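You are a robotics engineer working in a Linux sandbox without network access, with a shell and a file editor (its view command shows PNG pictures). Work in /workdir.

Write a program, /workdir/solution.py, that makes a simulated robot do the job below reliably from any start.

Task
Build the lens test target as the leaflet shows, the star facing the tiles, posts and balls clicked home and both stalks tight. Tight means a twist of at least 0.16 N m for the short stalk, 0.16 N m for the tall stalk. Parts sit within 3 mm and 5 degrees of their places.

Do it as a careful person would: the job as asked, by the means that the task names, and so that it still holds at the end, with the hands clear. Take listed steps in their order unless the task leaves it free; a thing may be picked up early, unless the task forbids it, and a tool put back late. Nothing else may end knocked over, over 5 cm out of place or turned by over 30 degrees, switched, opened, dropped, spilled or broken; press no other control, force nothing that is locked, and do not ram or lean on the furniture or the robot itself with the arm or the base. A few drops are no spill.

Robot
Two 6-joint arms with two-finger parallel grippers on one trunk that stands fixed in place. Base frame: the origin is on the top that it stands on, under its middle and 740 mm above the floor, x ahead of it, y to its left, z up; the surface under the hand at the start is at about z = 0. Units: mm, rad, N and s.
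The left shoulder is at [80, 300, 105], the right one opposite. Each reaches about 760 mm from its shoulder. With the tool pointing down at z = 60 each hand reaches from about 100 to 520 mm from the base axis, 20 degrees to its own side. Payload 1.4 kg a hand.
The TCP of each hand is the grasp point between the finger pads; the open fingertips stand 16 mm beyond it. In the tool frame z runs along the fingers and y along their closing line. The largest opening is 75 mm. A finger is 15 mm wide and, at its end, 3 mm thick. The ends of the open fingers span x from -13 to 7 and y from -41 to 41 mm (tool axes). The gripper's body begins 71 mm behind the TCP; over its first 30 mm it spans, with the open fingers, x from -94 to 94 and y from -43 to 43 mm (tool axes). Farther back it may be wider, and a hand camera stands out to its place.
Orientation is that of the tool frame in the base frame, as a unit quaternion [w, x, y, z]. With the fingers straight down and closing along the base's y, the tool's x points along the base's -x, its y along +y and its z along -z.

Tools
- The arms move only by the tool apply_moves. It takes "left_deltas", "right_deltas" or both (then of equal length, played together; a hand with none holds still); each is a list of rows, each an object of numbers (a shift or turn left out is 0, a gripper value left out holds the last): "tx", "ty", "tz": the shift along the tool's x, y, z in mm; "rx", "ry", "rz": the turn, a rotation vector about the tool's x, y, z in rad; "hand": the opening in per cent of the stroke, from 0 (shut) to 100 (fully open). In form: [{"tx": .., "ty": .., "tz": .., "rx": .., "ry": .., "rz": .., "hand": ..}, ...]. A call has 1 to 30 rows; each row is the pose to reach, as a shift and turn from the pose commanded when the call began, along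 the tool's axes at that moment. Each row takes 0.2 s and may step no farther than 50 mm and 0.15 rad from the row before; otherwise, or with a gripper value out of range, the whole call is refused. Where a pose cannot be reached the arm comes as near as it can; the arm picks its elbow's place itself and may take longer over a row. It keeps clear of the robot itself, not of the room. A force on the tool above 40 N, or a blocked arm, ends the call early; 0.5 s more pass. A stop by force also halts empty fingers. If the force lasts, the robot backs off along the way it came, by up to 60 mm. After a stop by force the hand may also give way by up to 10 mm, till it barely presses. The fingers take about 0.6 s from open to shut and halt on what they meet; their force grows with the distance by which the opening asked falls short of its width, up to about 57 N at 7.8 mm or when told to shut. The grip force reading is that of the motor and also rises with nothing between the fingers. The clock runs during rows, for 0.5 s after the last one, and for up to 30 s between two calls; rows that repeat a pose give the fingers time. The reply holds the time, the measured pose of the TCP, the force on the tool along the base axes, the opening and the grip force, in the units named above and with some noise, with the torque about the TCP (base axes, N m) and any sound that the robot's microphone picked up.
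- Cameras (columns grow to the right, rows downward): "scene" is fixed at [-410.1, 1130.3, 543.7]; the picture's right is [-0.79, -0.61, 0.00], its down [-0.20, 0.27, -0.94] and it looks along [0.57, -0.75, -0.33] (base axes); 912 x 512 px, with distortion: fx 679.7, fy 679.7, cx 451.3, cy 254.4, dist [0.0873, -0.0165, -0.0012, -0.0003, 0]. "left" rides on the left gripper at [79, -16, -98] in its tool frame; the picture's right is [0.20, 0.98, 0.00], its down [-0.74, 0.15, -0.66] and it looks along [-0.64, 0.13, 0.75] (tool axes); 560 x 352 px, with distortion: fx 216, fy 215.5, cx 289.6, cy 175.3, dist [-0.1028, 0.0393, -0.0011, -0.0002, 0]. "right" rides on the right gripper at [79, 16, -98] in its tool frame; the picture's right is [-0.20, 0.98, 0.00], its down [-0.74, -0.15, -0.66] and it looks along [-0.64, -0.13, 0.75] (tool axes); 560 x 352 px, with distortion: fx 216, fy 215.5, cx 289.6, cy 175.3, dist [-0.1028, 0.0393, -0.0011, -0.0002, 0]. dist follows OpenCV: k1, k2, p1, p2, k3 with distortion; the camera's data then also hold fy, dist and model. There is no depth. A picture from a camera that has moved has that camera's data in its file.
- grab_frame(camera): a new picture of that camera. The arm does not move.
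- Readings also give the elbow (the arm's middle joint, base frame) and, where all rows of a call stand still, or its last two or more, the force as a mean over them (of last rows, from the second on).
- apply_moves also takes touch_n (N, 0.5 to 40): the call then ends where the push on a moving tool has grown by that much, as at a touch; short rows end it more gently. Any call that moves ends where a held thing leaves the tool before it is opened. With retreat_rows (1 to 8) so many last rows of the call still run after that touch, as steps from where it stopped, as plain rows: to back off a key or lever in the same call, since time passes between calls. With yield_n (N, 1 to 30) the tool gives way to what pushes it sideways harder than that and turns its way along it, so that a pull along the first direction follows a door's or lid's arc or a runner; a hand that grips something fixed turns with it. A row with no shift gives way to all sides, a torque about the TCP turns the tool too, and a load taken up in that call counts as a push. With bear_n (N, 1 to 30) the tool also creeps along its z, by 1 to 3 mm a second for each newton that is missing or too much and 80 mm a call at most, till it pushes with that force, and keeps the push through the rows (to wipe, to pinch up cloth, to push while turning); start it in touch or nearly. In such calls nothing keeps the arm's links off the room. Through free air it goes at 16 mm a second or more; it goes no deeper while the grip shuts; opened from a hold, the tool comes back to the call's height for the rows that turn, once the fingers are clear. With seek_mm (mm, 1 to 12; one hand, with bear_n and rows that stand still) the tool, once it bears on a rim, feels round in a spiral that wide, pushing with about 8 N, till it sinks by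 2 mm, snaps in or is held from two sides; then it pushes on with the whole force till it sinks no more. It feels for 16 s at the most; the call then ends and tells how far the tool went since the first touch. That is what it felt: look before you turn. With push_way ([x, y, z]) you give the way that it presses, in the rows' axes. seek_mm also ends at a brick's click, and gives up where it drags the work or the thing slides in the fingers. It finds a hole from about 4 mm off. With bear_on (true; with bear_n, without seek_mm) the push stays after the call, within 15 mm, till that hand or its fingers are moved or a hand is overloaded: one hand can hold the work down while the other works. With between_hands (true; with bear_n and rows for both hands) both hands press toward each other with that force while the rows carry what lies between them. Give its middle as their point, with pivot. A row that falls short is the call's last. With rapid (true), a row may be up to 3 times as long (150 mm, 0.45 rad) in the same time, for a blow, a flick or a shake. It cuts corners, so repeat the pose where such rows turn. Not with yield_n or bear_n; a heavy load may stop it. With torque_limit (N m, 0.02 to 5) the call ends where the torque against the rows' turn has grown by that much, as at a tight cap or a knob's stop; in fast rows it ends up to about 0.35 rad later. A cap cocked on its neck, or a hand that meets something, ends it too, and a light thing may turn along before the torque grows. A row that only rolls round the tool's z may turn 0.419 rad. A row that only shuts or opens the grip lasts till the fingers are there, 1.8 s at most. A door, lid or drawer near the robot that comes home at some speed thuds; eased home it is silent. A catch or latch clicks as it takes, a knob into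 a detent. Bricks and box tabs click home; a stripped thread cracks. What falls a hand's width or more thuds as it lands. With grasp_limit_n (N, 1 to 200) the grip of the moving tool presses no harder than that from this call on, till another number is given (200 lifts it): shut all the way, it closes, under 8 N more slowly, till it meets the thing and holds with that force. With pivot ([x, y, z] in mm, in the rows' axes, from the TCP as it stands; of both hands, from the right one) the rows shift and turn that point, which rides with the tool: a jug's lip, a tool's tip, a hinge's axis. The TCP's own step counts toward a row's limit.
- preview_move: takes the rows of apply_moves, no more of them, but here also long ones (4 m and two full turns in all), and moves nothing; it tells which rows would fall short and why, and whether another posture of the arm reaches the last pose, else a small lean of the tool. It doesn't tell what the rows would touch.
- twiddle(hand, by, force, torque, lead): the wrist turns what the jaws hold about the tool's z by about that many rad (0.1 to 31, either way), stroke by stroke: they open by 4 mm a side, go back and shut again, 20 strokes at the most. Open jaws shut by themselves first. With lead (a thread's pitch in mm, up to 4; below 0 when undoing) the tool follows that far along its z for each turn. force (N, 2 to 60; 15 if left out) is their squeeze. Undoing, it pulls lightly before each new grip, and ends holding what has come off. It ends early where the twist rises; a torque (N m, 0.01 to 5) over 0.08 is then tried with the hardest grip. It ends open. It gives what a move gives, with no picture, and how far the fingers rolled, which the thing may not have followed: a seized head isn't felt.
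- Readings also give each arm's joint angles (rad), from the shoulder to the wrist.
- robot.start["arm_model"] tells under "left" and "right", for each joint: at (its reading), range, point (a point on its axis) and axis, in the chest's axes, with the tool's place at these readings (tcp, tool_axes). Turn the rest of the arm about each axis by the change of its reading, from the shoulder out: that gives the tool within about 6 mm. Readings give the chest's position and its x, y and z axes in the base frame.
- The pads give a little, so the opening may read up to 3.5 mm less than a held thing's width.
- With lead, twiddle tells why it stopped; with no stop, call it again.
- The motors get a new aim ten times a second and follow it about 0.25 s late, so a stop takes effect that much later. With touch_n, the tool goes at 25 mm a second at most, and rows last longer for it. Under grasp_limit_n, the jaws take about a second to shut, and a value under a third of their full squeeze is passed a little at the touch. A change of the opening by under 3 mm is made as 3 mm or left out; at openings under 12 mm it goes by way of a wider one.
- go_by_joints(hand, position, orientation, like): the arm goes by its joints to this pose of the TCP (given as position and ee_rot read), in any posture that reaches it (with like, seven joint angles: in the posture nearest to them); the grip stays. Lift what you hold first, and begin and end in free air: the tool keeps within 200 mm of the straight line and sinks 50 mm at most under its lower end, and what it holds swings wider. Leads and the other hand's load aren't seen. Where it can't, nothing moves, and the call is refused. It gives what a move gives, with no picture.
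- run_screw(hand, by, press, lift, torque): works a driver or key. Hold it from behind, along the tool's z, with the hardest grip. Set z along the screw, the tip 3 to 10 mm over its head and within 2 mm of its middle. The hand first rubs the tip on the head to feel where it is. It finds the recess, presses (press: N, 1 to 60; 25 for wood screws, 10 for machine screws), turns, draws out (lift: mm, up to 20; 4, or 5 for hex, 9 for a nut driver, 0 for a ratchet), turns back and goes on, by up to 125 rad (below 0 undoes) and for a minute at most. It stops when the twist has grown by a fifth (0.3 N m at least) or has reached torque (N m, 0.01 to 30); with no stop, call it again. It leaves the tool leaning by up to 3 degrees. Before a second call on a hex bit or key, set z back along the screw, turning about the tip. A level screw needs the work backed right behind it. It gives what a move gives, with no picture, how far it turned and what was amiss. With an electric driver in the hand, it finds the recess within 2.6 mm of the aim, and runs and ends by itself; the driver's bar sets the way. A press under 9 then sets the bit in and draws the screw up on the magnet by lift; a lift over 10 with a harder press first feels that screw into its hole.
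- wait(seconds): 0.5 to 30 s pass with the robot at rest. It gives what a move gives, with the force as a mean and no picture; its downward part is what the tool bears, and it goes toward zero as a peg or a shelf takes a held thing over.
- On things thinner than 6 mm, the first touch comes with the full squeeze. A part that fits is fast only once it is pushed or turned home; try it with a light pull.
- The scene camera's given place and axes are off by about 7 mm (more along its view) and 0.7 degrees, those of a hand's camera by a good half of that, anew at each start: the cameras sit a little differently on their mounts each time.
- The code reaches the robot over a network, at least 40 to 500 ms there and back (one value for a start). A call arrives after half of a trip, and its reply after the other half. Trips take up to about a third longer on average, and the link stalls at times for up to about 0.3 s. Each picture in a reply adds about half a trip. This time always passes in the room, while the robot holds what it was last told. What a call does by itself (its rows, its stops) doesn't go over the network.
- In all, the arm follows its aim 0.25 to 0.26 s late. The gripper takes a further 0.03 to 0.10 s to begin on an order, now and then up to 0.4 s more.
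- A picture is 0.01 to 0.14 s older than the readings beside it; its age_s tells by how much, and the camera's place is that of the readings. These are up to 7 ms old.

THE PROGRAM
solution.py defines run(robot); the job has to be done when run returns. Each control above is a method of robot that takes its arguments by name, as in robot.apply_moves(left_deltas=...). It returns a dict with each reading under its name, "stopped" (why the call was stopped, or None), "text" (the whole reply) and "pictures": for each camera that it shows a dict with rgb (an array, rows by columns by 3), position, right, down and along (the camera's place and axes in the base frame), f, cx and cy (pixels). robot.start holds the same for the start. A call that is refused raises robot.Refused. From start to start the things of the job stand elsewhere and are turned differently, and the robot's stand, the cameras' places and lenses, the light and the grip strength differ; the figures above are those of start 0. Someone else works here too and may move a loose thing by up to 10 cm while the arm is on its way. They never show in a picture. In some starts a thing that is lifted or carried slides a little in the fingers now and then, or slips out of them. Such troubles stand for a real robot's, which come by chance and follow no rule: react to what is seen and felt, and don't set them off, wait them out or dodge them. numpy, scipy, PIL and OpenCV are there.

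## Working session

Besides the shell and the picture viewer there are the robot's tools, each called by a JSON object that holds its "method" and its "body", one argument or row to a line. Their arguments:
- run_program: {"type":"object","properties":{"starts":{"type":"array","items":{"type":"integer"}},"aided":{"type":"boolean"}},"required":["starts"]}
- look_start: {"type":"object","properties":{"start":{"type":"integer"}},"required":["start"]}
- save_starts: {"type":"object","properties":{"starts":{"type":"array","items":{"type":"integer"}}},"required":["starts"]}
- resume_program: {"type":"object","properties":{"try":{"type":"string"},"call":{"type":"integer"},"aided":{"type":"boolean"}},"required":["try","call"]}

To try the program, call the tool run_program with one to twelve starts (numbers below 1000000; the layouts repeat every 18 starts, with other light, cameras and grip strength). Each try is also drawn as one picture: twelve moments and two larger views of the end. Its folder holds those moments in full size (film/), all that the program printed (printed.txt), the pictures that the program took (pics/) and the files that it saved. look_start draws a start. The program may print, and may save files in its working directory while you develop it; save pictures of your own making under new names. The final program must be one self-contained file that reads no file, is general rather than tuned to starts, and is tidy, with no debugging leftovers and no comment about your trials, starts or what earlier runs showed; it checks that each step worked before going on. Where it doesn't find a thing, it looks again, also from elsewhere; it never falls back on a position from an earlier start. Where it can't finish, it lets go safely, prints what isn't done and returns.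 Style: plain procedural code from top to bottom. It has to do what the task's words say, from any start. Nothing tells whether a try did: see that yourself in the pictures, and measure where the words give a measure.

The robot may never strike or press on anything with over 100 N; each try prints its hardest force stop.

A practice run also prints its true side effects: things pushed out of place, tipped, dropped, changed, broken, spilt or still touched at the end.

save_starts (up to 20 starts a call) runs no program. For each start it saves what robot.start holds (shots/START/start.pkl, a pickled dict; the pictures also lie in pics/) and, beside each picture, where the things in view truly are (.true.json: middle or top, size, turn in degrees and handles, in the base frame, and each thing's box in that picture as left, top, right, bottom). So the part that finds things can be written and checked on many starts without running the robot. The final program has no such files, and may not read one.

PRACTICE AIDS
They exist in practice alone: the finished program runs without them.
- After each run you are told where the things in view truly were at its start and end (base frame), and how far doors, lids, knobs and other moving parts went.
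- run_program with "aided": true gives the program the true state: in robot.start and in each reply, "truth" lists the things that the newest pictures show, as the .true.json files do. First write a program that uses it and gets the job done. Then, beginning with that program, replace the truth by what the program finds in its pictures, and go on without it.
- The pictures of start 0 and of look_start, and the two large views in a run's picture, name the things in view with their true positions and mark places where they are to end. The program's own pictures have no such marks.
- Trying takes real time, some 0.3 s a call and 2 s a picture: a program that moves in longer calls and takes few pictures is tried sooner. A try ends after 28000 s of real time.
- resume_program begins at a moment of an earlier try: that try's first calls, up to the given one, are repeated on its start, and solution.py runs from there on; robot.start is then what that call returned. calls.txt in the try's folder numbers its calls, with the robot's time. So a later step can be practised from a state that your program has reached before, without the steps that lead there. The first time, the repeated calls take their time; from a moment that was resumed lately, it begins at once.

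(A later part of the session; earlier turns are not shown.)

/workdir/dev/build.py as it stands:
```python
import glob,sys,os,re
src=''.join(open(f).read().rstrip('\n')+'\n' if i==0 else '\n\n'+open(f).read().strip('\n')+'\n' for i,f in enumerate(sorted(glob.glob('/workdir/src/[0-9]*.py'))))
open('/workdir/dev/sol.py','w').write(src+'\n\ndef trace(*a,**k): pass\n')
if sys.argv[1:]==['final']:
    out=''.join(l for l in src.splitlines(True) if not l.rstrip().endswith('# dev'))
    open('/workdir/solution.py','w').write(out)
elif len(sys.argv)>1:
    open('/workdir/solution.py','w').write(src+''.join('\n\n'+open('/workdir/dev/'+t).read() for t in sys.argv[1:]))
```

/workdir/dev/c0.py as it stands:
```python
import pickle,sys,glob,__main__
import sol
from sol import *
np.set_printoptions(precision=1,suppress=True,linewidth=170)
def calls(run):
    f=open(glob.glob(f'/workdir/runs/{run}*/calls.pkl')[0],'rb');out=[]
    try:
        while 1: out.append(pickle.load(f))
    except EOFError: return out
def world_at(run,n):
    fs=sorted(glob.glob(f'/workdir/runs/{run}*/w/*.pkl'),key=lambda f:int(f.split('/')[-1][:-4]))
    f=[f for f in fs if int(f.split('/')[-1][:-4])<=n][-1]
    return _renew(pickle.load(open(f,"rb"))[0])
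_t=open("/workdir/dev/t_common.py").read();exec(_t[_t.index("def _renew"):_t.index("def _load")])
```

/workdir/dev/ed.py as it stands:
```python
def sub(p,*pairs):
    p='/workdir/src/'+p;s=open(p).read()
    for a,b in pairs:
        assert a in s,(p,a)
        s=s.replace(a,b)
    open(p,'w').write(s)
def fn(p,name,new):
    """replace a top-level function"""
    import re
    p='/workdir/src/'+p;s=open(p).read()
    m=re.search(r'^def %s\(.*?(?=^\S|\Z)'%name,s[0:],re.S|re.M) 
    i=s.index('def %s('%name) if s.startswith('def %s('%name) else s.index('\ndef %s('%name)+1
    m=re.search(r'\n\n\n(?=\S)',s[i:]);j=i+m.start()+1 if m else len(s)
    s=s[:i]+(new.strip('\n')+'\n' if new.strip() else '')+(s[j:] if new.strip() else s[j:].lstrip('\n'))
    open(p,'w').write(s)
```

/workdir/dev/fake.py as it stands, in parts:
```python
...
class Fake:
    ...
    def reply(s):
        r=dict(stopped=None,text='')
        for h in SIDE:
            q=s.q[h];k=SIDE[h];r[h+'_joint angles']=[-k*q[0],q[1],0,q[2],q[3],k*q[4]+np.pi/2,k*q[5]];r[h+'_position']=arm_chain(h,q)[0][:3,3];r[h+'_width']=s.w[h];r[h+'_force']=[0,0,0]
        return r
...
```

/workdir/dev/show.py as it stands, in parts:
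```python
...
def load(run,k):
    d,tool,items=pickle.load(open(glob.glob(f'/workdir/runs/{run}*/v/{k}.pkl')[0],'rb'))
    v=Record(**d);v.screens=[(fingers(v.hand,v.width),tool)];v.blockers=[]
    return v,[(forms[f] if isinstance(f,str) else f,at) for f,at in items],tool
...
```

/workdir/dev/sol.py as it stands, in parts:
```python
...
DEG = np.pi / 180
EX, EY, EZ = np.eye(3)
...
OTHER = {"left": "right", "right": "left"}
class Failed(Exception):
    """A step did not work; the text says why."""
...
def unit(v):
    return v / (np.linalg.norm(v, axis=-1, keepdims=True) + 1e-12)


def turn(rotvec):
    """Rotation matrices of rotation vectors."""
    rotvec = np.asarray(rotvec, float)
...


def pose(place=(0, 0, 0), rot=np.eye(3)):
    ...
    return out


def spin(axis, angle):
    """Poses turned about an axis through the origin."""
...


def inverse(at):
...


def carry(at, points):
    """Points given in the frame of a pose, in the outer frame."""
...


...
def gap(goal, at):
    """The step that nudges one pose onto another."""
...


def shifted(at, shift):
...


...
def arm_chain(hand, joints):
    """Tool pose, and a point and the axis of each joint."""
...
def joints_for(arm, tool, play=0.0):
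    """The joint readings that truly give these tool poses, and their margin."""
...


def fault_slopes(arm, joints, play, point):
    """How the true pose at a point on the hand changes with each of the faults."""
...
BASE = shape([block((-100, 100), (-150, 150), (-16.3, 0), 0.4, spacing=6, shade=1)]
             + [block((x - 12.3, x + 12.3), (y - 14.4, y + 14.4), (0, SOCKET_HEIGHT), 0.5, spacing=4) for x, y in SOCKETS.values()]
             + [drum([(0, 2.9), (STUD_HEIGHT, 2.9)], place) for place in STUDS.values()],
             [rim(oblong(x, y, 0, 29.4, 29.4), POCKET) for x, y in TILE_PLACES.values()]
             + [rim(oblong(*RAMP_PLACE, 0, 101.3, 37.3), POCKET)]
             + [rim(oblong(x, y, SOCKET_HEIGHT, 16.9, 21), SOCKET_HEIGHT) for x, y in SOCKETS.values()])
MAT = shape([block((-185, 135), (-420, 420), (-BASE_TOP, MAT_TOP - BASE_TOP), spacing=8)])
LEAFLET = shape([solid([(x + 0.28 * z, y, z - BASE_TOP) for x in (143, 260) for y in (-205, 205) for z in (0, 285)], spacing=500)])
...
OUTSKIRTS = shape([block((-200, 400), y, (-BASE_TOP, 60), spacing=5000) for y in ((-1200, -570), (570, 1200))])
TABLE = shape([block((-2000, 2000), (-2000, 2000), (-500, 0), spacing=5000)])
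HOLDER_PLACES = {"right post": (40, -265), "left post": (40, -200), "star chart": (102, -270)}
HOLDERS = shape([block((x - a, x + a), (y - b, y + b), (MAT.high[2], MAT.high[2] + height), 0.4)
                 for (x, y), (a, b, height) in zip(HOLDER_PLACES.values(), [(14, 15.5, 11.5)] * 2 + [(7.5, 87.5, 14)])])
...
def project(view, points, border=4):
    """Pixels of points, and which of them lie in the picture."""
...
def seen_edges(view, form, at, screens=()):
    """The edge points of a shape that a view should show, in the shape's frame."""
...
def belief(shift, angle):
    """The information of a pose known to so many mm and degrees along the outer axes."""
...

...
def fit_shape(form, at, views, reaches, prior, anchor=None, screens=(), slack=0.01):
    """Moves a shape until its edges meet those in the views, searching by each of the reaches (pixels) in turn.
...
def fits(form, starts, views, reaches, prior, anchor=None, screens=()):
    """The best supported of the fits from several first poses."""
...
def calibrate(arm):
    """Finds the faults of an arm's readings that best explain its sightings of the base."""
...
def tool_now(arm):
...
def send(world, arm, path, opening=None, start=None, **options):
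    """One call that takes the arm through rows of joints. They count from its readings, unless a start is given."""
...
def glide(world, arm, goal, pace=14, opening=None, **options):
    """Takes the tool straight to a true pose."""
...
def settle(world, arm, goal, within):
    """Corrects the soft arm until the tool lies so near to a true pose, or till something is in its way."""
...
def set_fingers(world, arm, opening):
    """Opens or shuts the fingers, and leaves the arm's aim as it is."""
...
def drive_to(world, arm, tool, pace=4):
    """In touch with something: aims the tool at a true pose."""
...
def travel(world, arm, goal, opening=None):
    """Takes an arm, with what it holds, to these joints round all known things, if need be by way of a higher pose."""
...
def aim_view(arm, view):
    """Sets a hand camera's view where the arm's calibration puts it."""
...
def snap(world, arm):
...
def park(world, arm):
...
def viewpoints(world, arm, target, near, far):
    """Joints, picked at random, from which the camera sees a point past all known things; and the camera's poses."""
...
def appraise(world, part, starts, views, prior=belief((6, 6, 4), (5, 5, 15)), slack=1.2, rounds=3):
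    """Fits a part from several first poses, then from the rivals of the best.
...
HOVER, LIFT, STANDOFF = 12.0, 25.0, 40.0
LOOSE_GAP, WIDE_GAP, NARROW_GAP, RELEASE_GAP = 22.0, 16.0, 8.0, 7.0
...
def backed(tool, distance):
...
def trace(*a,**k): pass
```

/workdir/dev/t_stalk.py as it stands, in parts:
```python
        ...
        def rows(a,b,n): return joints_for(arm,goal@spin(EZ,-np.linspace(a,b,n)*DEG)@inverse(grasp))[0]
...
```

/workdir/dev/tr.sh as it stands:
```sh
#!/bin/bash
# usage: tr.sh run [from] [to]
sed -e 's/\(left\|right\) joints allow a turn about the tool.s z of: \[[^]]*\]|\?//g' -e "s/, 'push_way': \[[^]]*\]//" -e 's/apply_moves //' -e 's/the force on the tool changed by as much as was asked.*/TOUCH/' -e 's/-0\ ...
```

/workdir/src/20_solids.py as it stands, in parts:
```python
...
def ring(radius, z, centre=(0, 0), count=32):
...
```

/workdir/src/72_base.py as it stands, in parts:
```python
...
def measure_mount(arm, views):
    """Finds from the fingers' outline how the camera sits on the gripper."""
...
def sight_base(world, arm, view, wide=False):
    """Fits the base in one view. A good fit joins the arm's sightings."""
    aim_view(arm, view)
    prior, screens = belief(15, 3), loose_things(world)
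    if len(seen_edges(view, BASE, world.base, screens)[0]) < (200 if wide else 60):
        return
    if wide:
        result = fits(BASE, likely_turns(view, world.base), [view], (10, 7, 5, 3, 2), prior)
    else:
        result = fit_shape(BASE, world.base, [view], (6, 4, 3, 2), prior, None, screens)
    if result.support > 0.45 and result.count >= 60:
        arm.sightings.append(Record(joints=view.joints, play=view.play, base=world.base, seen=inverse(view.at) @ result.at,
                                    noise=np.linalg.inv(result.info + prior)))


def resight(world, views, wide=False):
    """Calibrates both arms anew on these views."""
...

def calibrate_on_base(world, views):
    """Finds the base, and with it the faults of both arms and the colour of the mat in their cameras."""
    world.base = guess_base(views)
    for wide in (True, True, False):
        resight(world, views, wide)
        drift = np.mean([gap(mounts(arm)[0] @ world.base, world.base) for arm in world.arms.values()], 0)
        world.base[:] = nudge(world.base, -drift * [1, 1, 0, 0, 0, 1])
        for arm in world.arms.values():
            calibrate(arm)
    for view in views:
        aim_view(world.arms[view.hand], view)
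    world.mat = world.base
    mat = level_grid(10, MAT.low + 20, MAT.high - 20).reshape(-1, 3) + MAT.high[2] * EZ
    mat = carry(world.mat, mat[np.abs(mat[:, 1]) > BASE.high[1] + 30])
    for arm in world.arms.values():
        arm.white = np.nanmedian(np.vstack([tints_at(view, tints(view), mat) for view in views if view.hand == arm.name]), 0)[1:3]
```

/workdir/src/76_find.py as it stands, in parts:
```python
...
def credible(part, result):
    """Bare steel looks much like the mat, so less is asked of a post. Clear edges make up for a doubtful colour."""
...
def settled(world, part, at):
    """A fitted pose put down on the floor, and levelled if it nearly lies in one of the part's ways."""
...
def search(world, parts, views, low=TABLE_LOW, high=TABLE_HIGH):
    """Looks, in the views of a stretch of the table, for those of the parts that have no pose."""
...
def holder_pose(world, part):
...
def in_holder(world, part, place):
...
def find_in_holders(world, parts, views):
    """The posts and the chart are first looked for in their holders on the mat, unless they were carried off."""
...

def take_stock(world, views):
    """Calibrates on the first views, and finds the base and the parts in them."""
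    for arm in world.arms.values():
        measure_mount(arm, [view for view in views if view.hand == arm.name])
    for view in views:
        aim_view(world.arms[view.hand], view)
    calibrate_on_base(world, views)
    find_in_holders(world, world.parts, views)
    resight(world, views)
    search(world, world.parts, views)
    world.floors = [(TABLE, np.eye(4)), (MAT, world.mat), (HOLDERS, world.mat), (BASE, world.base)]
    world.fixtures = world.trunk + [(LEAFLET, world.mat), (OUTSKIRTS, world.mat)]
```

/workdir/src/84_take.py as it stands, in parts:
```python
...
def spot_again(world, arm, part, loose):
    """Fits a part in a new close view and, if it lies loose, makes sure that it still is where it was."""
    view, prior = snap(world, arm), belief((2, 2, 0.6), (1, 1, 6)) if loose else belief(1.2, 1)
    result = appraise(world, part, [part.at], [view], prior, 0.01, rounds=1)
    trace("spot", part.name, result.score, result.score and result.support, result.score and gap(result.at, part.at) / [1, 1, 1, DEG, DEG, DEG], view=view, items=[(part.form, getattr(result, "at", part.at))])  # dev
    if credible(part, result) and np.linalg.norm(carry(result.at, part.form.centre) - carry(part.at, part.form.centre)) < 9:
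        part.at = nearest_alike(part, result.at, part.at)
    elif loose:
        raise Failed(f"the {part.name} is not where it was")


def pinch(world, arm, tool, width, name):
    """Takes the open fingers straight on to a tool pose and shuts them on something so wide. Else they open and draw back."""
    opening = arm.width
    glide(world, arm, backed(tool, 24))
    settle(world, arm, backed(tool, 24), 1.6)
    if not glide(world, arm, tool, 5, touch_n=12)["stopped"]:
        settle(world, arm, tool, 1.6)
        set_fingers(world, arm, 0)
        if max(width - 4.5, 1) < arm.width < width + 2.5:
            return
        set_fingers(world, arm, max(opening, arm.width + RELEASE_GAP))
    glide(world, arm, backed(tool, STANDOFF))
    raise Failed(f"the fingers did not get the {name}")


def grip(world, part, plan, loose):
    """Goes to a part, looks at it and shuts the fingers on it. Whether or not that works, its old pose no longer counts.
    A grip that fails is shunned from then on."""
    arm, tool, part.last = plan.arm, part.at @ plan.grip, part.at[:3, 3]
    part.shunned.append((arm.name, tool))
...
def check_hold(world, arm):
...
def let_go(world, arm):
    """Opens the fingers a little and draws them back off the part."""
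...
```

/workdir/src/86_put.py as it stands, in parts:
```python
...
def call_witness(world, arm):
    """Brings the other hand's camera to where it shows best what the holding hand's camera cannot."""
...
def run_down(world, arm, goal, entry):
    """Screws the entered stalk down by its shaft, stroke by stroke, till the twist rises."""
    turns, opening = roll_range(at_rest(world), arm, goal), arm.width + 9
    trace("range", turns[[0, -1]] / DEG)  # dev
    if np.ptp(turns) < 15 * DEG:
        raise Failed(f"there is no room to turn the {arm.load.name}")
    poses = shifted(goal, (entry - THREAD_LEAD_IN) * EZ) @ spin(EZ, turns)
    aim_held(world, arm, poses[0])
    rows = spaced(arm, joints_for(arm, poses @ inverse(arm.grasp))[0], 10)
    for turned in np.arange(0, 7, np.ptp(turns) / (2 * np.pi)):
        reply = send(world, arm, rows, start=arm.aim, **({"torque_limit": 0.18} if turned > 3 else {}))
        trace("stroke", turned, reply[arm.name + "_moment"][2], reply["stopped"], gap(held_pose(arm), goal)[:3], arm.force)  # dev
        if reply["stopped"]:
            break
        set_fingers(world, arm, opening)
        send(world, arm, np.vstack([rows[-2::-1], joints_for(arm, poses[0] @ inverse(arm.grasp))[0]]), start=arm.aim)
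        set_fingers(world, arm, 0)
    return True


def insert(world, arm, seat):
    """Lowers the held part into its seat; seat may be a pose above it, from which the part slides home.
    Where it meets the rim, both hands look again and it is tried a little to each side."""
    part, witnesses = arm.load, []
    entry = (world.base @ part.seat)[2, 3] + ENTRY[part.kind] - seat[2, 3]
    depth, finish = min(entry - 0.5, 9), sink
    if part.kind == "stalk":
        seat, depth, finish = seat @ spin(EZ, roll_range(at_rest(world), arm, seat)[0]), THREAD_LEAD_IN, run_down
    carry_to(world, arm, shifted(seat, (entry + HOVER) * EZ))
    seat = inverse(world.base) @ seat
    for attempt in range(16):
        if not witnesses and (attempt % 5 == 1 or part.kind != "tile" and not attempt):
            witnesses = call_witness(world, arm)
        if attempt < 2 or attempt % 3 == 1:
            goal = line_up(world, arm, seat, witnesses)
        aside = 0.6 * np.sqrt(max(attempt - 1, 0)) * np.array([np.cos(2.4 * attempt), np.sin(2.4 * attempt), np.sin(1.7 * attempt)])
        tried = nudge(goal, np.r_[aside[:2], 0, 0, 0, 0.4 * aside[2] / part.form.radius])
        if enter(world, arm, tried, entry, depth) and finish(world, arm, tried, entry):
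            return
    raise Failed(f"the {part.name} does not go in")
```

View /tmp/a.png

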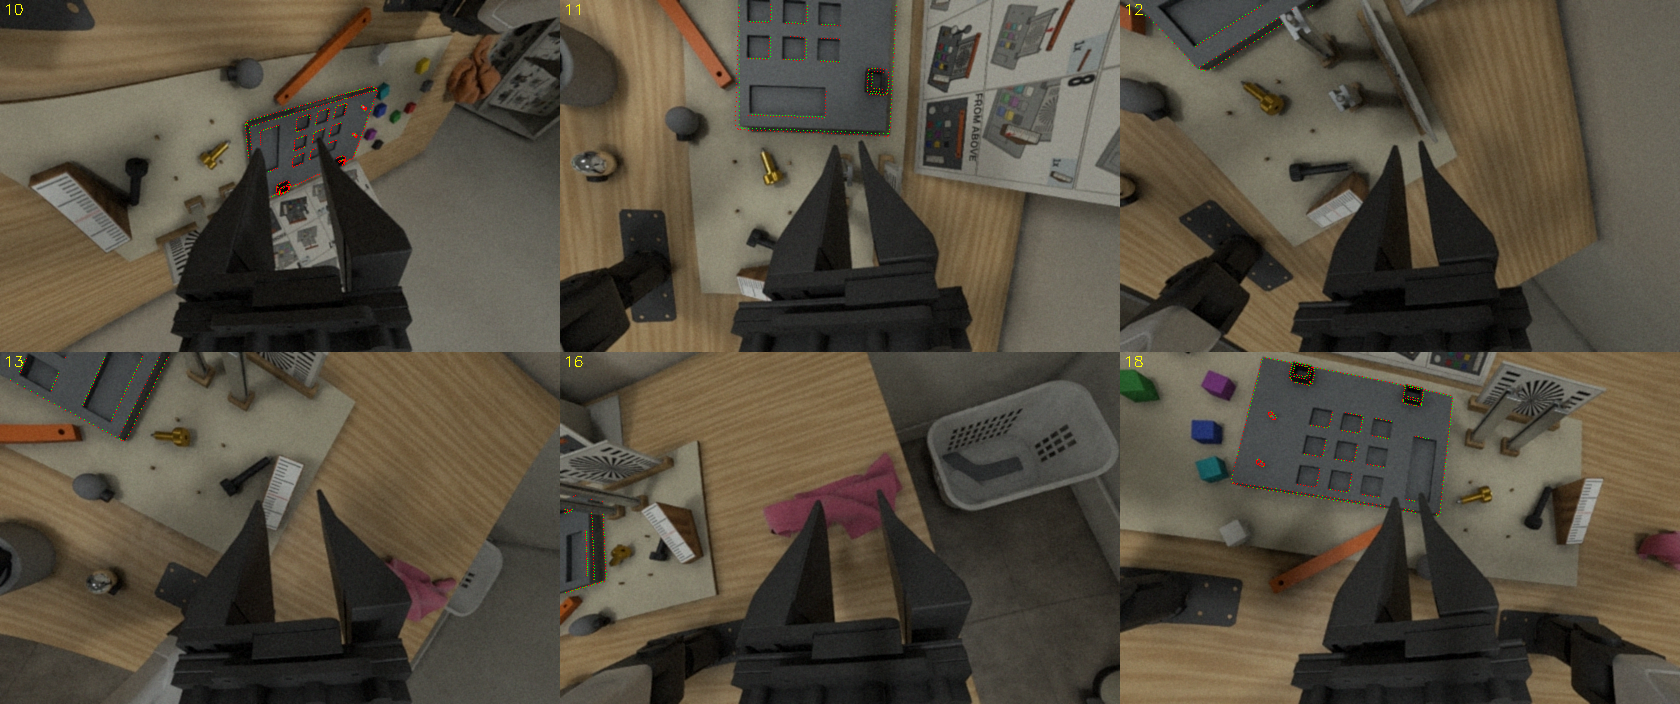

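```bash
cd /workdir/dev; W=170 ./tr.sh 027_start23 646 925 | grep -v "settle\|creep\|   > {}\|torque_limit" | cut -c1-150 | awk '!/stroke/ || NR%8==0' | head -40; echo; W=170 ./tr.sh 027_start25 659 830 | grep -v "settle\|creep\|   > {}\|torque_limit\|stroke" | cut -c1-150 | head -70
```

```text
646 == saved tall stalk
646 PLAN tall stalk right 4.56 meet [-6.7 0 9.2] [1.0 0 -0.2]
650 spot tall stalk 0.59 0.81 [-2.3 -0.4 -0.6 0.2 0.3 -1.2] <v123>
653    > {'touch_n': 12} F [-2.6 1.4 1.7] w 41.40 
656 in hand 0.68 115 [-0.2 0 0 -0.7 -0.6 -0.2] free 0.81 [0.1 -0.4 0.1 -2.9 -2.8 0.2] <v124>
658 in hand 0.70 114 [0.1 -0.1 0 -0.3 -0.3 -0.3] free 0.77 [0.3 -0.4 0.1 -1.7 -1.8 -1.8] <v125>
661 spot tall stalk 0.47 0.75 [-0.3 -0.2 -0.2 -1.6 -1.7 -1.8] <v126>
663    > {'touch_n': 12} F [-2.5 3.6 0.5] w 28.50 
668 in hand 0.77 102 [0.4 0.4 0 0.1 0.1 0.3] free 0.77 [1.0 0.1 0.1 0.2 0.2 0.1] <v127>
673 base 0.64 394 [-0.2 -0.4 -0.4 -0.1 -0.1 -0.4] <v128>
673 base 0.81 314 [1.7 -0.7 0.8 0 0.1 -0.5] <v129>
673 in hand 0.74 190 [-0.2 0.1 -0.1 0 0 0] free 0.74 [-0.2 0.1 -0.1 0 0 0] <v130>
673 witness <v131>
678 over [0.5 0.7 4.6 0.1 -0.2 -0.2] F [7.7 -3.5 5.7] -> 5.50
678 range [0.0 -75.0]
680 stroke 00 0.22 None [1.2 1.4 4.3] [4.3 -1.8 3.4]
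712 stroke 1.67 0.30 None [-2.3 -0.8 3.3] [2.0 -2.6 2.7]
744 base 0.74 657 [0.5 0.8 -1.0 0.2 0 0] <v132>
744 base 0.79 408 [1.7 -1.0 1.0 0.2 -0.1 -0.6] <v133>
744 seated tall stalk 0.80 241 free 0.79 [0.0 0.3 0.5 0.2 -0.1 0] <v134>
744 approach left 3.03 [-0.1 0.3 -0.9]
749 base 0.74 432 [1.5 0.9 0.2 0 0 0] <v135>
751    > {'touch_n': 12} F [1.0 1.9 3.2] w 37.60 
772 twists 04 [5.0 4.0 10.0 3.0 3.0 18.0 6.0 5.0 10.0 -4.0 9.0 13.0 9.0]
792 twists 07 [-1.0 -2.0 -5.0 -3.0 3.0 -2.0 -2.0 3.0 2.0 7.0 2.0 2.0 4.0]
812 twists 06 [1.5 1.5 3.5 7.5 3.5 10.5 6.5 8.5 10.5 4.5 6.5 0.5 9.5]
832 twists 06 [1.5 0.5 0.5 4.5 1.5 2.5 1.5 3.5 3.5 2.5 6.5 10.5 9.5]
852 twists 03 [0.0 5.0 8.0 4.0 9.0 12.0 12.0 11.0 10.0 14.0 16.0 14.0 13.0]
872 twists 04 [3.5 -5.5 2.5 3.5 0.5 7.5 1.5 7.5 12.5 13.5 10.5 4.5 12.5]
892 twists 03 [6.0 6.0 0 2.0 5.0 6.0 6.0 5.0 7.0 6.0 4.0 7.0 10.0]
912 twists 03 [3.5 4.5 6.5 6.5 10.5 3.5 9.5 11.5 15.5 19.5 20.5 25.5 29.5]
924 twists 03 [20.0 24.0 30.0 24.0 49.0]
925 == saved mirror ball
925 PLAN mirror ball right 0.81 direct [-3.9 -0.6 27.5] [0.9 0.1 -0.5]

659 == saved tall stalk
659 PLAN tall stalk right 4.45 meet [-7.0 0 6.0] [1.0 0 0]
662 spot tall stalk 0.23 0.54 [-3.2 2.7 2.1 1.9 3.9 -0.6] <v132>
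664    > {'touch_n': 12} F [-0.5 0 1.5] w 42.00 
668 in hand 0.66 97 [0.2 0.2 -0.1 0.1 0.2 -0.1] free 0.76 [-3.8 1.6 -3.6 -2.0 -4.2 0.6] <v133>
670 in hand 0.57 98 [0.1 0 0.1 0 0 0] free 0.60 [-4.2 -1.6 1.1 -1.6 1.8 -3.5] <v134>
672 spot tall stalk 0.39 0.58 [1.0 1.2 -0.6 -0.3 -1.5 1.5] <v135>
674    > {'touch_n': 12} F [0.1 1.4 1.0] w 28.80 
680 in hand 0.58 100 [-0.2 -0.3 -0.3 0 -0.2 0.2] free 0.59 [0.9 -0.8 -1.1 0 -0.4 0.5] <v136>
685 base 0.69 326 [2.6 -1.9 -0.5 0 -0.1 0.1] <v137>
685 base 0.71 327 [3.2 -2.4 0.2 0.2 -0.1 0.1] <v138>
685 in hand 0.60 190 [0.3 -0.8 -2.1 -1.6 -0.8 0] free 0.67 [0.5 -0.9 -2.4 -2.3 -1.4 0] <v139>
685 SLID
685 witness <v140>
690 over [0.4 0.5 9.0 0.1 -0.6 0.2] F [0.2 -0.6 13.5] -> 11.32
693 base 0.69 332 [2.6 -0.6 -0.8 0.2 -0.1 0.2] <v141>
693 base 0.71 298 [3.2 -2.7 0.5 0.1 -0.1 0.1] <v142>
693 in hand 0.66 192 [-0.1 -0.1 -0.5 0.1 0.2 0] free 0.67 [0 -0.1 -0.5 0.1 0.2 0] <v143>
693 witness <v144>
698 over [0.1 -1.4 7.9 -0.4 -0.6 -0.2] F [0.9 0.1 13.5] -> 10.22
704 over [0.8 0 7.6 -0.5 -0.7 0.1] F [0.7 -1.8 15.2] -> 10.26
710 over [-0.1 1.3 8.9 0 -0.3 0] F [1.8 -3.9 15.7] -> 11.67
713 base 0.68 322 [2.4 -0.7 0.1 0.2 0 0.2] <v145>
713 base 0.69 296 [3.3 -2.8 0.4 0.1 -0.2 0.1] <v146>
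713 in hand 0.66 190 [0.5 -1.4 -0.3 -1.0 -0.2 0] free 0.66 [0.5 -1.4 -0.3 -1.0 -0.2 0] <v147>
713 witness <v148>
718 over [2.6 -1.6 8.5 -0.5 -1.0 0.2] F [-0.7 -0.1 16.4] -> 11.39
724 over [2.9 -0.9 8.2 -0.7 -1.3 -0.1] F [-0.1 -1.7 17.4] -> 11.39
730 over [1.7 0.3 8.6 -0.4 -0.6 -0.1] F [-1.6 -2.3 14.7] -> 11.11
733 base 0.70 331 [2.3 -1.0 0 0 0 0.1] <v149>
733 base 0.73 299 [3.4 -2.7 0.5 0.2 -0.2 0.1] <v150>
733 in hand 0.68 190 [0.5 -1.3 -0.4 -0.9 -0.3 0] free 0.68 [0.5 -1.3 -0.3 -0.9 -0.3 0] <v151>
733 witness <v152>
738 over [1.1 -0.3 8.7 -0.1 -1.0 0] F [3.5 -4.5 17.4] -> 11.78
744 over [2.1 -0.7 8.3 -0.5 -0.8 0.2] F [-5.9 0.9 14.6] -> 10.89
750 over [-0.1 0.3 8.9 0 0 0.1] F [2.8 -1.6 13.4] -> 11.13
753 base 0.70 333 [2.0 -0.8 -0.5 0.1 0.1 0.2] <v153>
753 base 0.71 303 [3.3 -2.7 0.6 0.2 -0.2 0.1] <v154>
753 in hand 0.69 191 [0.6 -1.5 -0.6 -0.9 -0.2 0] free 0.69 [0.6 -1.5 -0.6 -0.9 -0.3 0] <v155>
753 witness <v156>
758 over [1.9 -0.5 8.5 -0.4 -0.8 0.1] F [-1.8 0.1 17.3] -> 11.58
764 over [1.7 -1.1 8.7 -0.5 -1.0 0.2] F [1.7 -2.7 16.6] -> 11.63
770 over [1.5 -0.4 9.0 -0.1 -0.9 0.1] F [-0.3 1.6 14.5] -> 11.54
773 base 0.70 327 [1.3 -1.9 -0.2 0.1 0.1 0] <v157>
773 base 0.70 295 [3.3 -2.8 0.5 0.2 -0.1 0.1] <v158>
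773 in hand 0.69 189 [0.6 -1.5 -0.5 -1.0 -0.2 0] free 0.69 [0.6 -1.5 -0.5 -1.0 -0.2 0] <v159>
773 witness <v160>
778 over [1.8 -0.9 9.4 -0.5 -0.9 -0.2] F [-1.3 0.7 16.5] -> 12.35
784 over [0.8 -0.7 9.2 -0.3 -0.4 0.1] F [-0.6 0.3 14.0] -> 11.59
790 over [2.3 -0.8 9.0 -0.4 -0.9 0.2] F [-2.0 0.9 17.4] -> 12.10
791 TROUBLE tall stalk the tall stalk does not go in
791 == saved tall stalk
795 in hand 0.69 103 [1.2 0.9 0 0.6 -0.9 0] free 0.70 [1.4 1.1 -0.5 0.6 -1.0 0] <v161>
797 over [-1.4 0.9 0 0.1 -0.1 0] F [3.0 2.9 13.0] -> 2.27
800 == saved tall stalk
800 PLAN tall stalk left 0.15 direct [1.0 0 71.9] [0 0 -1.0]
803 spot tall stalk 0.48 0.83 [1.4 -2.1 -0.1 0 -0.2 0] <v162>
805    > {'touch_n': 12} F [-1.1 -0.9 1.8] w 28.80 
809 in hand 0.71 99 [0.2 0 0 0.1 -0.1 0] free 0.71 [0.2 0 0.1 0.1 -0.1 0] <v163>
814 base 0.68 330 [2.5 -2.2 0.2 -0.2 -0.1 0.1] <v164>
814 base 0.66 270 [1.7 -1.1 1.3 0 -0.1 0] <v165>
814 in hand 0.66 183 [-0.2 0.5 1.1 -0.3 -0.5 0] free 0.66 [-0.2 0.5 1.1 -0.3 -0.5 0] <v166>
814 witness <v167>
819 over [-0.6 -0.3 4.4 0.2 -0.1 0] F [0.6 1.6 1.4] -> 4.43
819 range [-5.0 -80.0]
```

```bash
cd /workdir/dev; export OMP_NUM_THREADS=1; cat show.py | head -40; python3 show.py 027_start25 147 148 166 167 -crop 70
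```

```text
# usage: show.py run v1 v2 ... [-z zoom] [-c cols] [-crop]
import sys,pickle,glob,__main__
import sol
from sol import *
from viz import *
forms={p.name:p.form for p in new_parts()};forms['BASE']=BASE
def load(run,k):
    d,tool,items=pickle.load(open(glob.glob(f'/workdir/runs/{run}*/v/{k}.pkl')[0],'rb'))
    v=Record(**d);v.screens=[(fingers(v.hand,v.width),tool)];v.blockers=[]
    return v,[(forms[f] if isinstance(f,str) else f,at) for f,at in items],tool
if __name__=='__main__':
    a=sys.argv[2:];z=1.5;c=2;crop=0;raw=False;ks=[]
    while a:
        x=a.pop(0)
        if x=='-z': z=float(a.pop(0))
        elif x=='-c': c=int(a.pop(0))
        elif x=='-crop': crop=int(a.pop(0))
        elif x=='-raw': raw=True
        else: ks.append(x)
    ims=[]
    for k in ks:
        run=sys.argv[1]
        if ':' in k: run,k=k.split(':')
        v,items,tool=load(run,k)
        im=overlay(v,[] if raw else items,z=z,around=carry(items[-1][1],items[-1][0].centre) if crop else None,half=crop,screens=items[-1:] if False else ())
        cv2.putText(im,k,(4,16),0,.6,(255,255,0),2);ims.append(im)
    sheet(ims,c)
```

View /tmp/a.png

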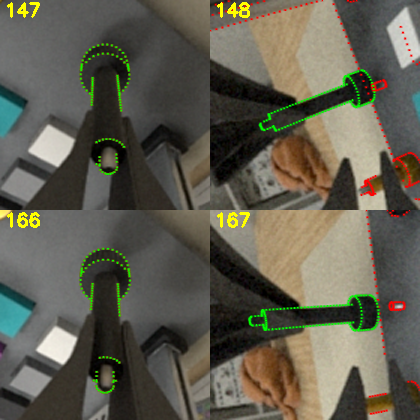

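```bash
cd /workdir/dev; export OMP_NUM_THREADS=1; cat > z0.py <<'E'
from show import *
run=sys.argv[1];ims=[]
for k in sys.argv[3:]:
    v,items,tool=load(run,k);c=carry(items[-1][1],np.zeros(3));h=int(sys.argv[2]);z=400//(2*h)
    p=project(v,c[None])[0][0];x,y=int(p[0])-h,int(p[1])-h
    M=np.array([[z,0,-z*x+(z-1)/2],[0,z,-z*y+(z-1)/2]],float)
    im=cv2.warpAffine((255*(v.rgb/255.)**0.6).astype(np.uint8)[...,::-1],M,(400,400),flags=cv2.INTER_CUBIC)
    for (f,at),col in zip(items,((0,0,255),(0,255,0))):
        for q in project(v,carry(at,seen_edges(v,f,at,items[1:] if f is items[0][0] and len(f.solids)>4 else ())[0]))[0]: cv2.circle(im,tuple(np.round(M@np.r_[q,1]).astype(int)),1,col,-1)
    cv2.putText(im,k,(4,16),0,.6,(0,255,255),2);ims.append(im)
cv2.imwrite('/tmp/a.png',np.vstack([np.hstack(ims[i:i+4]) for i in range(0,len(ims),4)]))
E
python3 z0.py 027_start25 25 147 148 166 167
```

```text
(no output)
```

View /tmp/a.png

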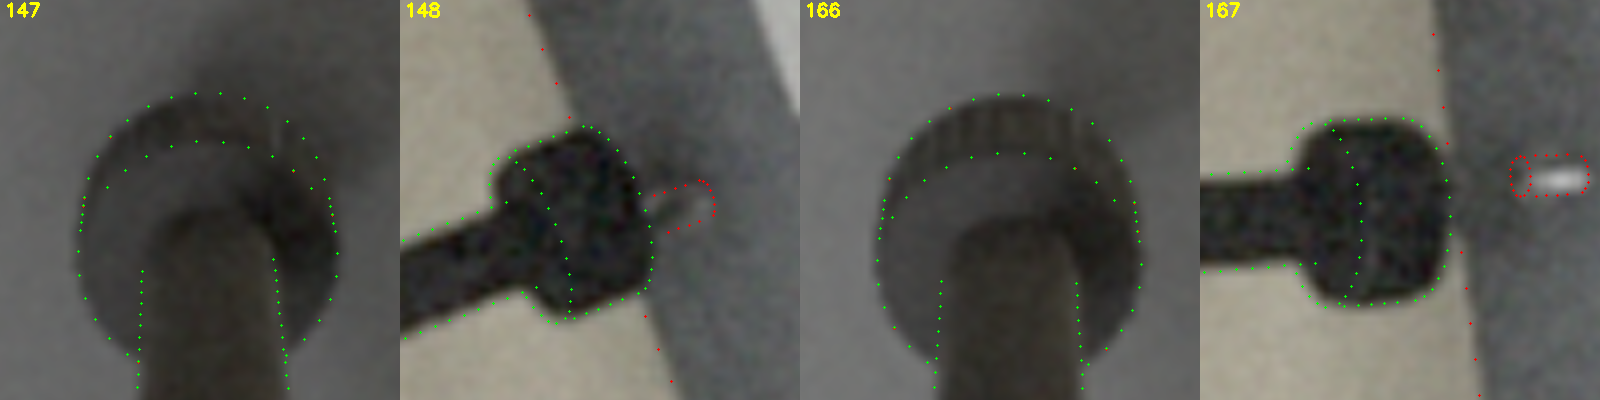

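```bash
cd /workdir/dev; export OMP_NUM_THREADS=1; W=170 ./tr.sh 027_start24 375 400 | cut -c1-150 | head -24;  W=170 ./tr.sh 027_start25 493 515 | cut -c1-150 | head -20; cat rp.py | head -20; python3 rp.py 027_start24 left 376 382; python3 rp.py 027_start25 left 331 335; grep -A3 "^#334" ../runs/027_start25/replies.txt | cut -c1-300
```

```text
375 base 0.73 220 [0.0 0.7 1.1 0.1 0.1 0.1] <v85>
375 base 0.64 229 [2.7 -0.7 0.4 -0.4 0 -0.3] <v86>
375 seated star chart 0.92 107 free 0.93 [1.4 -4.2 -0.3 0.6 -0.3 -0.3] <v87>
375 == saved rail
375 PLAN rail left 1.95 direct [0.0 -7.8 14.8] [0 0.6 -0.8]
379 spot rail 0.64 0.79 [0.9 -2.4 0.6 -0.5 -0.4 0] <v88>
380   settle [0.0 -1.0 1.2] [0.1 -0.1 -0.3]
381    > {'touch_n': 12} F [-2.1 1.6 -0.6] w 36.10 stopped in row 5 (left hand): TOUCH
382 TROUBLE rail the fingers did not get the rail
382 == saved rail
392 FIND rail 0 4 [161.8 -27.9 4.2]
392 PLAN rail right 3.81 direct [0.0 51.8 17.3] [0 -0.6 -0.8]
394 spot rail 0.70 0.85 [1.0 3.0 0.3 0.5 -0.7 0] <v89>
395   settle [1.2 -0.9 0] [-0.2 -0.1 -0.5]
396    > {'touch_n': 12} F [0.2 -2.1 2.7] w 36.10 
396   settle [-0.4 0.4 0.1] [0.0 -0.2 -0.2]
399 in hand 0.84 111 [0.0 -0.2 1.1 -0.5 0.1 0.1] free 0.86 [-0.3 -0.6 1.4 -0.5 0.3 0.2] <v90>
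493 base 0.74 253 [2.9 -2.4 0.8 -0.1 0 0] <v96>
493 base 0.65 286 [1.4 -0.4 -0.4 0.4 0 0] <v97>
493 seated star chart 0.84 120 free 0.86 [0.1 5.9 2.4 -0.8 -0.4 -0.3] <v98>
493 == saved rail
493 PLAN rail left 1.34 direct [0 -7.8 17.3] [0.0 0.6 -0.8]
496 spot rail 0.55 0.87 [-1.2 2.2 0.6 -0.3 -0.2 -0.1] <v99>
497   settle [0.2 1.0 0.4] [0.5 -0.1 -0.1]
498    > {'touch_n': 12} F [-0.5 1.6 0.4] w 36.00 stopped in row 3 (left hand): TOUCH
499 TROUBLE rail the fingers did not get the rail
499 == saved rail
509 FIND rail 0 4 [151.2 70.5 8.0]
509 PLAN rail left 2.14 direct [0.0 2.8 17.7] [0 -0.3 -0.9]
511 spot rail 0.59 0.94 [-0.6 0.6 0.7 0.3 -0.1 0] <v100>
512   settle [0.6 -1.7 -0.8] [-0.3 -0.2 -0.2]
513   settle [0.2 -1.7 -0.8] [-0.4 -0.1 -0.1]
514   settle [0.5 -0.5 -0.3] [-0.2 0.1 0.4]
515    > {'touch_n': 12} F [1.0 -0.6 0] w 36.00 
515   settle [-0.3 -0.4 -0.8] [0.1 0.2 0.3]
import sys,re,glob
t=open(glob.glob(f'/workdir/runs/{sys.argv[1]}*/replies.txt')[0]).read().split('\n#');h=sys.argv[2]
for b in t:
    L=b.lstrip('#').splitlines();n=int(L[0].split()[0])
    if int(sys.argv[3])<=n<=int(sys.argv[4]) and 'grab' not in L[0]:
        d={l.split(':')[0]:l.split(':',1)[1].strip() for l in L[1:] if ':' in l}
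        print(re.sub(r", 'push_way.*\]",'',L[0]).replace('apply_moves ',''),d['clock'],d[h+'_position'],d[h+'_ee_rot'],'F',d[h+'_force'],'M',d[h+'_moment'],d[h+'_width'],d[h+'_grip_force'])
376 {} (1.6s real) 567.0 [456.1, 60.5, 158.8] [0.372, 0.59, 0.611, -0.373] F [1.6, -1.1, -0.2] M [0.05, -0.03, 0.04] 11.1 0.1
377 {} (1.1s real) 570.0 [456.2, 60.6, 159.1] [0.372, 0.59, 0.611, -0.373] F [0.7, 0.0, -0.9] M [0.06, 0.0, 0.02] 11.1 0.1
378 {} (1.0s real) 573.0 [144.3, -6.1, 59.0] [0.326, 0.581, 0.716, -0.21] F [1.7, -2.9, 0.9] M [0.06, 0.02, -0.08] 36.1 0.1
380 {} (0.4s real) 574.1 [151.6, -16.9, 44.8] [0.329, 0.574, 0.719, -0.211] F [-2.4, 4.4, -0.6] M [0.12, 0.05, -0.02] 36.1 0.1
381 {'touch_n': 12} (0.6s real) 576.1 [157.7, -32.0, 29.8] [0.328, 0.574, 0.721, -0.209] F [-2.1, 1.6, -0.6] M [0.0, 0.0, -0.01] 36.1 0.1
382 {} (0.6s real) 577.4 [147.9, -10.1, 59.3] [0.333, 0.577, 0.714, -0.213] F [2.4, -3.7, 0.1] M [-0.07, 0.03, 0.02] 36.1 0.1
331 {} (0.8s real) 511.9 [366.3, -127.6, 113.1] [0.386, 0.045, 0.918, -0.073] F [-3.9, 5.4, 0.0] M [-0.04, 0.11, 0.19] 19.6 58.0
332 {} (1.5s real) 513.2 [361.0, -126.4, 118.8] [0.36, 0.037, 0.929, -0.072] F [-2.2, 9.7, -25.2] M [-0.54, -0.44, 0.42] 19.4 58.2
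334 {} (3.8s real) 518.4 [415.6, 158.7, 172.5] [0.414, -0.005, 0.91, -0.023] F [4.2, -4.3, 1.4] M [0.04, 0.04, 0.01] 19.4 57.4
335 {} (1.9s real) 521.2 [347.7, 254.3, 115.6] [0.347, -0.402, 0.837, 0.131] F [2.5, -3.1, 1.5] M [0.01, 0.07, 0.0] 19.2 58.3
#334 apply_moves {} (3.8s real)
clock: 518.4
left_position: [415.6, 158.7, 172.5]
left_ee_rot: [0.414, -0.005, 0.91, -0.023]
```

```bash
cd /workdir/dev; export OMP_NUM_THREADS=1; python3 - <<'E'
from ed import *
fn('84_take.py','pinch','''def pinch(world, arm, tool, width, name):
    """Takes the open fingers straight on to a tool pose and shuts them on something so wide. Else they open and draw back.
    The joints' friction can feel like a touch, so the hand goes on after one for as long as it gets further."""
    opening = arm.width
    glide(world, arm, backed(tool, 24))
    settle(world, arm, backed(tool, 24), 1.6)
    left, before = 24, np.inf
    while 2.5 < left < before - 2:
        touched = glide(world, arm, tool, 5, touch_n=12)["stopped"]
        left, before = (inverse(tool_now(arm)) @ tool)[2, 3] if touched else 0, left
    if left <= 2.5:
        settle(world, arm, tool, 1.6)
        set_fingers(world, arm, 0)
        if max(width - 4.5, 1) < arm.width < width + 2.5:
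            return
        set_fingers(world, arm, max(opening, arm.width + RELEASE_GAP))
    glide(world, arm, backed(tool, STANDOFF))
    raise Failed(f"the fingers did not get the {name}")
''')
fn('84_take.py','take','''def lift(world, arm):
    """Lifts the gripped part. If it jams in its holder, the hand yields to the side force and tries again."""
    part, low = arm.load, tool_now(arm)
    for _ in range(4):
        drive_to(world, arm, shifted(low, LIFT * EZ), 9)
        if tool_now(arm)[2, 3] > low[2, 3] + LIFT - 10:
            return
        trace("JAM", arm.force, gap(tool_now(arm), low)[:3])  # dev
        aside = np.clip(0.3 * arm.force * [1, 1, 0], -3, 3)
        drive_to(world, arm, low, 9)
        low = shifted(low, aside)
    let_go(world, arm)
    raise Failed(f"the {part.name} did not come along")


def take(world, part, plan):
    park(world, world.arms[OTHER[plan.arm.name]])
    grip(world, part, plan, not in_holder(world, part, part.at[:3, 3]))
    lift(world, plan.arm)
    check_hold(world, plan.arm)
''')
sub('84_take.py',('''    result = appraise(world, part, [part.at], [view], prior, 0.01, rounds=1)
''','''    starts = [shifted(part.at, aside * tool_now(arm)[:3, 1]) for aside in (0, -4, 4)]
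    result = appraise(world, part, starts, [view], prior, 0.01, rounds=1)
'''))
sub('86_put.py',('''    for turned in np.arange(0, 7, np.ptp(turns) / (2 * np.pi)):''','''    rows, stops = np.vstack([joints_for(arm, poses[0] @ inverse(arm.grasp))[0], rows]), 0
    for turned in np.arange(0, 7, np.ptp(turns) / (2 * np.pi)):'''),
('''send(world, arm, rows, start=arm.aim, **(''','''send(world, arm, rows[1:], start=arm.aim, **('''),
('''        if reply["stopped"]:
            break
        set_fingers(world, arm, opening)
        send(world, arm, np.vstack([rows[-2::-1], joints_for(arm, poses[0] @ inverse(arm.grasp))[0]]), start=arm.aim)
''','''        stops = stops + 1 if reply["stopped"] else 0
        if stops == 2:
            break
        set_fingers(world, arm, opening)
        send(world, arm, rows[np.abs(rows - arm.aim).sum(1).argmin()::-1], start=arm.aim)
'''),("till the twist rises.","till the twist rises twice in a row."),
('''        if not witnesses and (attempt % 5 == 1 or part.kind != "tile" and not attempt):
            witnesses = call_witness(world, arm)
''','''        if attempt in (7, 13) or not witnesses and attempt in (0, 1, 4)[part.kind == "tile":]:
            witnesses = call_witness(world, arm) or witnesses
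'''))
sub('72_base.py',('''def calibrate_on_base(world, views):''','''def study_base(world, arm):
    """More pictures of the base, each from where the arm's calibration is most in doubt."""
    park(world, world.arms[OTHER[arm.name]])
    joints, cameras = viewpoints(world, arm, world.base[:3, 3], 190, 360)
    joints = joints[(unit(cameras[:, :3, 3] - world.base[:3, 3])[:, 2] > 0.5) & (arm_chain(arm.name, joints)[0][:, 2, 3] > 100)]
    slopes, views = [fault_slopes(arm, row, 0, arm_chain(arm.name, row)[0][:3, 3])[:3] for row in joints], []
    for _ in range(min(6, len(joints))):
        index = np.argmax([np.trace(slope @ arm.doubt @ slope.T) for slope in slopes])
        slopes[index] = 0 * slopes[index]
        with contextlib.suppress(NoWay):
            travel(world, arm, joints[index], 13)
            views.append(snap(world, arm))
            sight_base(world, arm, views[-1])
            calibrate(arm)
    return views


def calibrate_on_base(world, views):'''),
('''        result = fit_shape(BASE, world.base, [view], (6, 4, 3, 2), prior, None, screens)
''','''        starts = view.at @ pose(rot=turn(ring(0.025, 0, count=5))) @ inverse(view.at) @ world.base
        result = fits(BASE, [world.base, *starts], [view], (6, 4, 3, 2), prior, world.base, screens)
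'''))
fn('76_find.py','take_stock','''def take_stock(world, views):
    """Calibrates on the first views, and finds the base and the parts in them."""
    for arm in world.arms.values():
        measure_mount(arm, [view for view in views if view.hand == arm.name])
    for view in views:
        aim_view(world.arms[view.hand], view)
    calibrate_on_base(world, views)
    find_in_holders(world, world.parts, views)
    resight(world, views)
    search(world, world.parts, views)
    world.floors = [(TABLE, np.eye(4)), (MAT, world.mat), (HOLDERS, world.mat), (BASE, world.base)]
    world.fixtures = world.trunk + [(LEAFLET, world.mat), (OUTSKIRTS, world.mat)]


def take_stock_again(world, views):
    """Calibrates anew on more views, and mends the parts' poses by them."""
    resight(world, views)
    for part in world.parts:
        if part.at is not None and part.name not in HOLDER_PLACES:
            result = appraise(world, part, [part.at], views)
            trace("again", part.name, result.score, result.score and gap(result.at, part.at) / [1, 1, 1, DEG, DEG, DEG])  # dev
            part.at = settled(world, part, result.at) if credible(part, result) else None
    find_in_holders(world, world.parts, views)
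    search(world, world.parts, views)
''')
sub('90_run.py',('''    take_stock(world, views)
''','''    take_stock(world, views)
    take_stock_again(world, views + [view for hand in ("right", "left") for view in study_base(world, world.arms[hand])])
'''))
E
python3 build.py; cat > k2.py <<'E'
from show import *
from c0 import *
# chart score in the empty holder and in the full one, from look_round views
for run,n,ks in (('027_start25',368,range(83,91)),('027_start25',990,range(186,191)),('027_start25',1013,range(193,197)),('027_start21',711,range(146,150))):
    w=world_at(run,n);p=w.parts[11];V=[]
    for k in ks:
        try: V.append(load(run,k)[0])
        except Exception: pass
    for q in w.parts[9:12]:
        if q.placed or q is p:
            r=appraise(w,q,[holder_pose(w,q)@spin(EY,l*DEG) for l in(-3,3)],V,belief((3,3,1),2),rounds=1)
            print(run,n,len(V),q.name,'%.2f %.2f'%(r.score,r.support),getattr(r,'colour',0),getattr(r,'count',0))
E
python3 k2.py
```

```text
027_start25 368 8 right post 0.05 0.17 0.11916501362552818 355
027_start25 368 8 left post 0.03 0.15 0.04925786422861097 611
027_start25 368 8 star chart 0.12 0.47 0.08682683973801651 680
027_start25 990 5 right post 0.05 0.16 0.13546082101905252 252
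027_start25 990 5 left post 0.04 0.16 0.06661918613367163 254
027_start25 990 5 star chart 0.11 0.48 0.06214922377442739 199
027_start25 1013 4 right post 0.03 0.12 0.10202783757843659 161
027_start25 1013 4 left post 0.04 0.18 0.0864241242664043 120
027_start25 1013 4 star chart 0.10 0.46 0.05835812590698472 205
027_start21 711 4 right post 0.02 0.09 0.07964044021626455 161
027_start21 711 4 left post 0.03 0.11 0.09097519042990347 136
027_start21 711 4 star chart 0.06 0.28 0.05376957365163206 237
```

```bash
cd /workdir/dev; python3 - <<'E'
from ed import *
fn('76_find.py','credible','''def credible(part, result):
    """Bare steel looks much like the mat and the chart shows little from above, so less is asked of them.
    Clear edges make up for a doubtful colour."""
    return result.score > {"post": 0.09, "chart": 0.15}.get(part.kind, 0.2) or result.support > 0.65 and result.colour > 0.1
''')
E
python3 build.py t_common.py t_full.py; python3 -c "import ast;ast.parse(open('/workdir/solution.py').read())"
```

```text
(no output)
```

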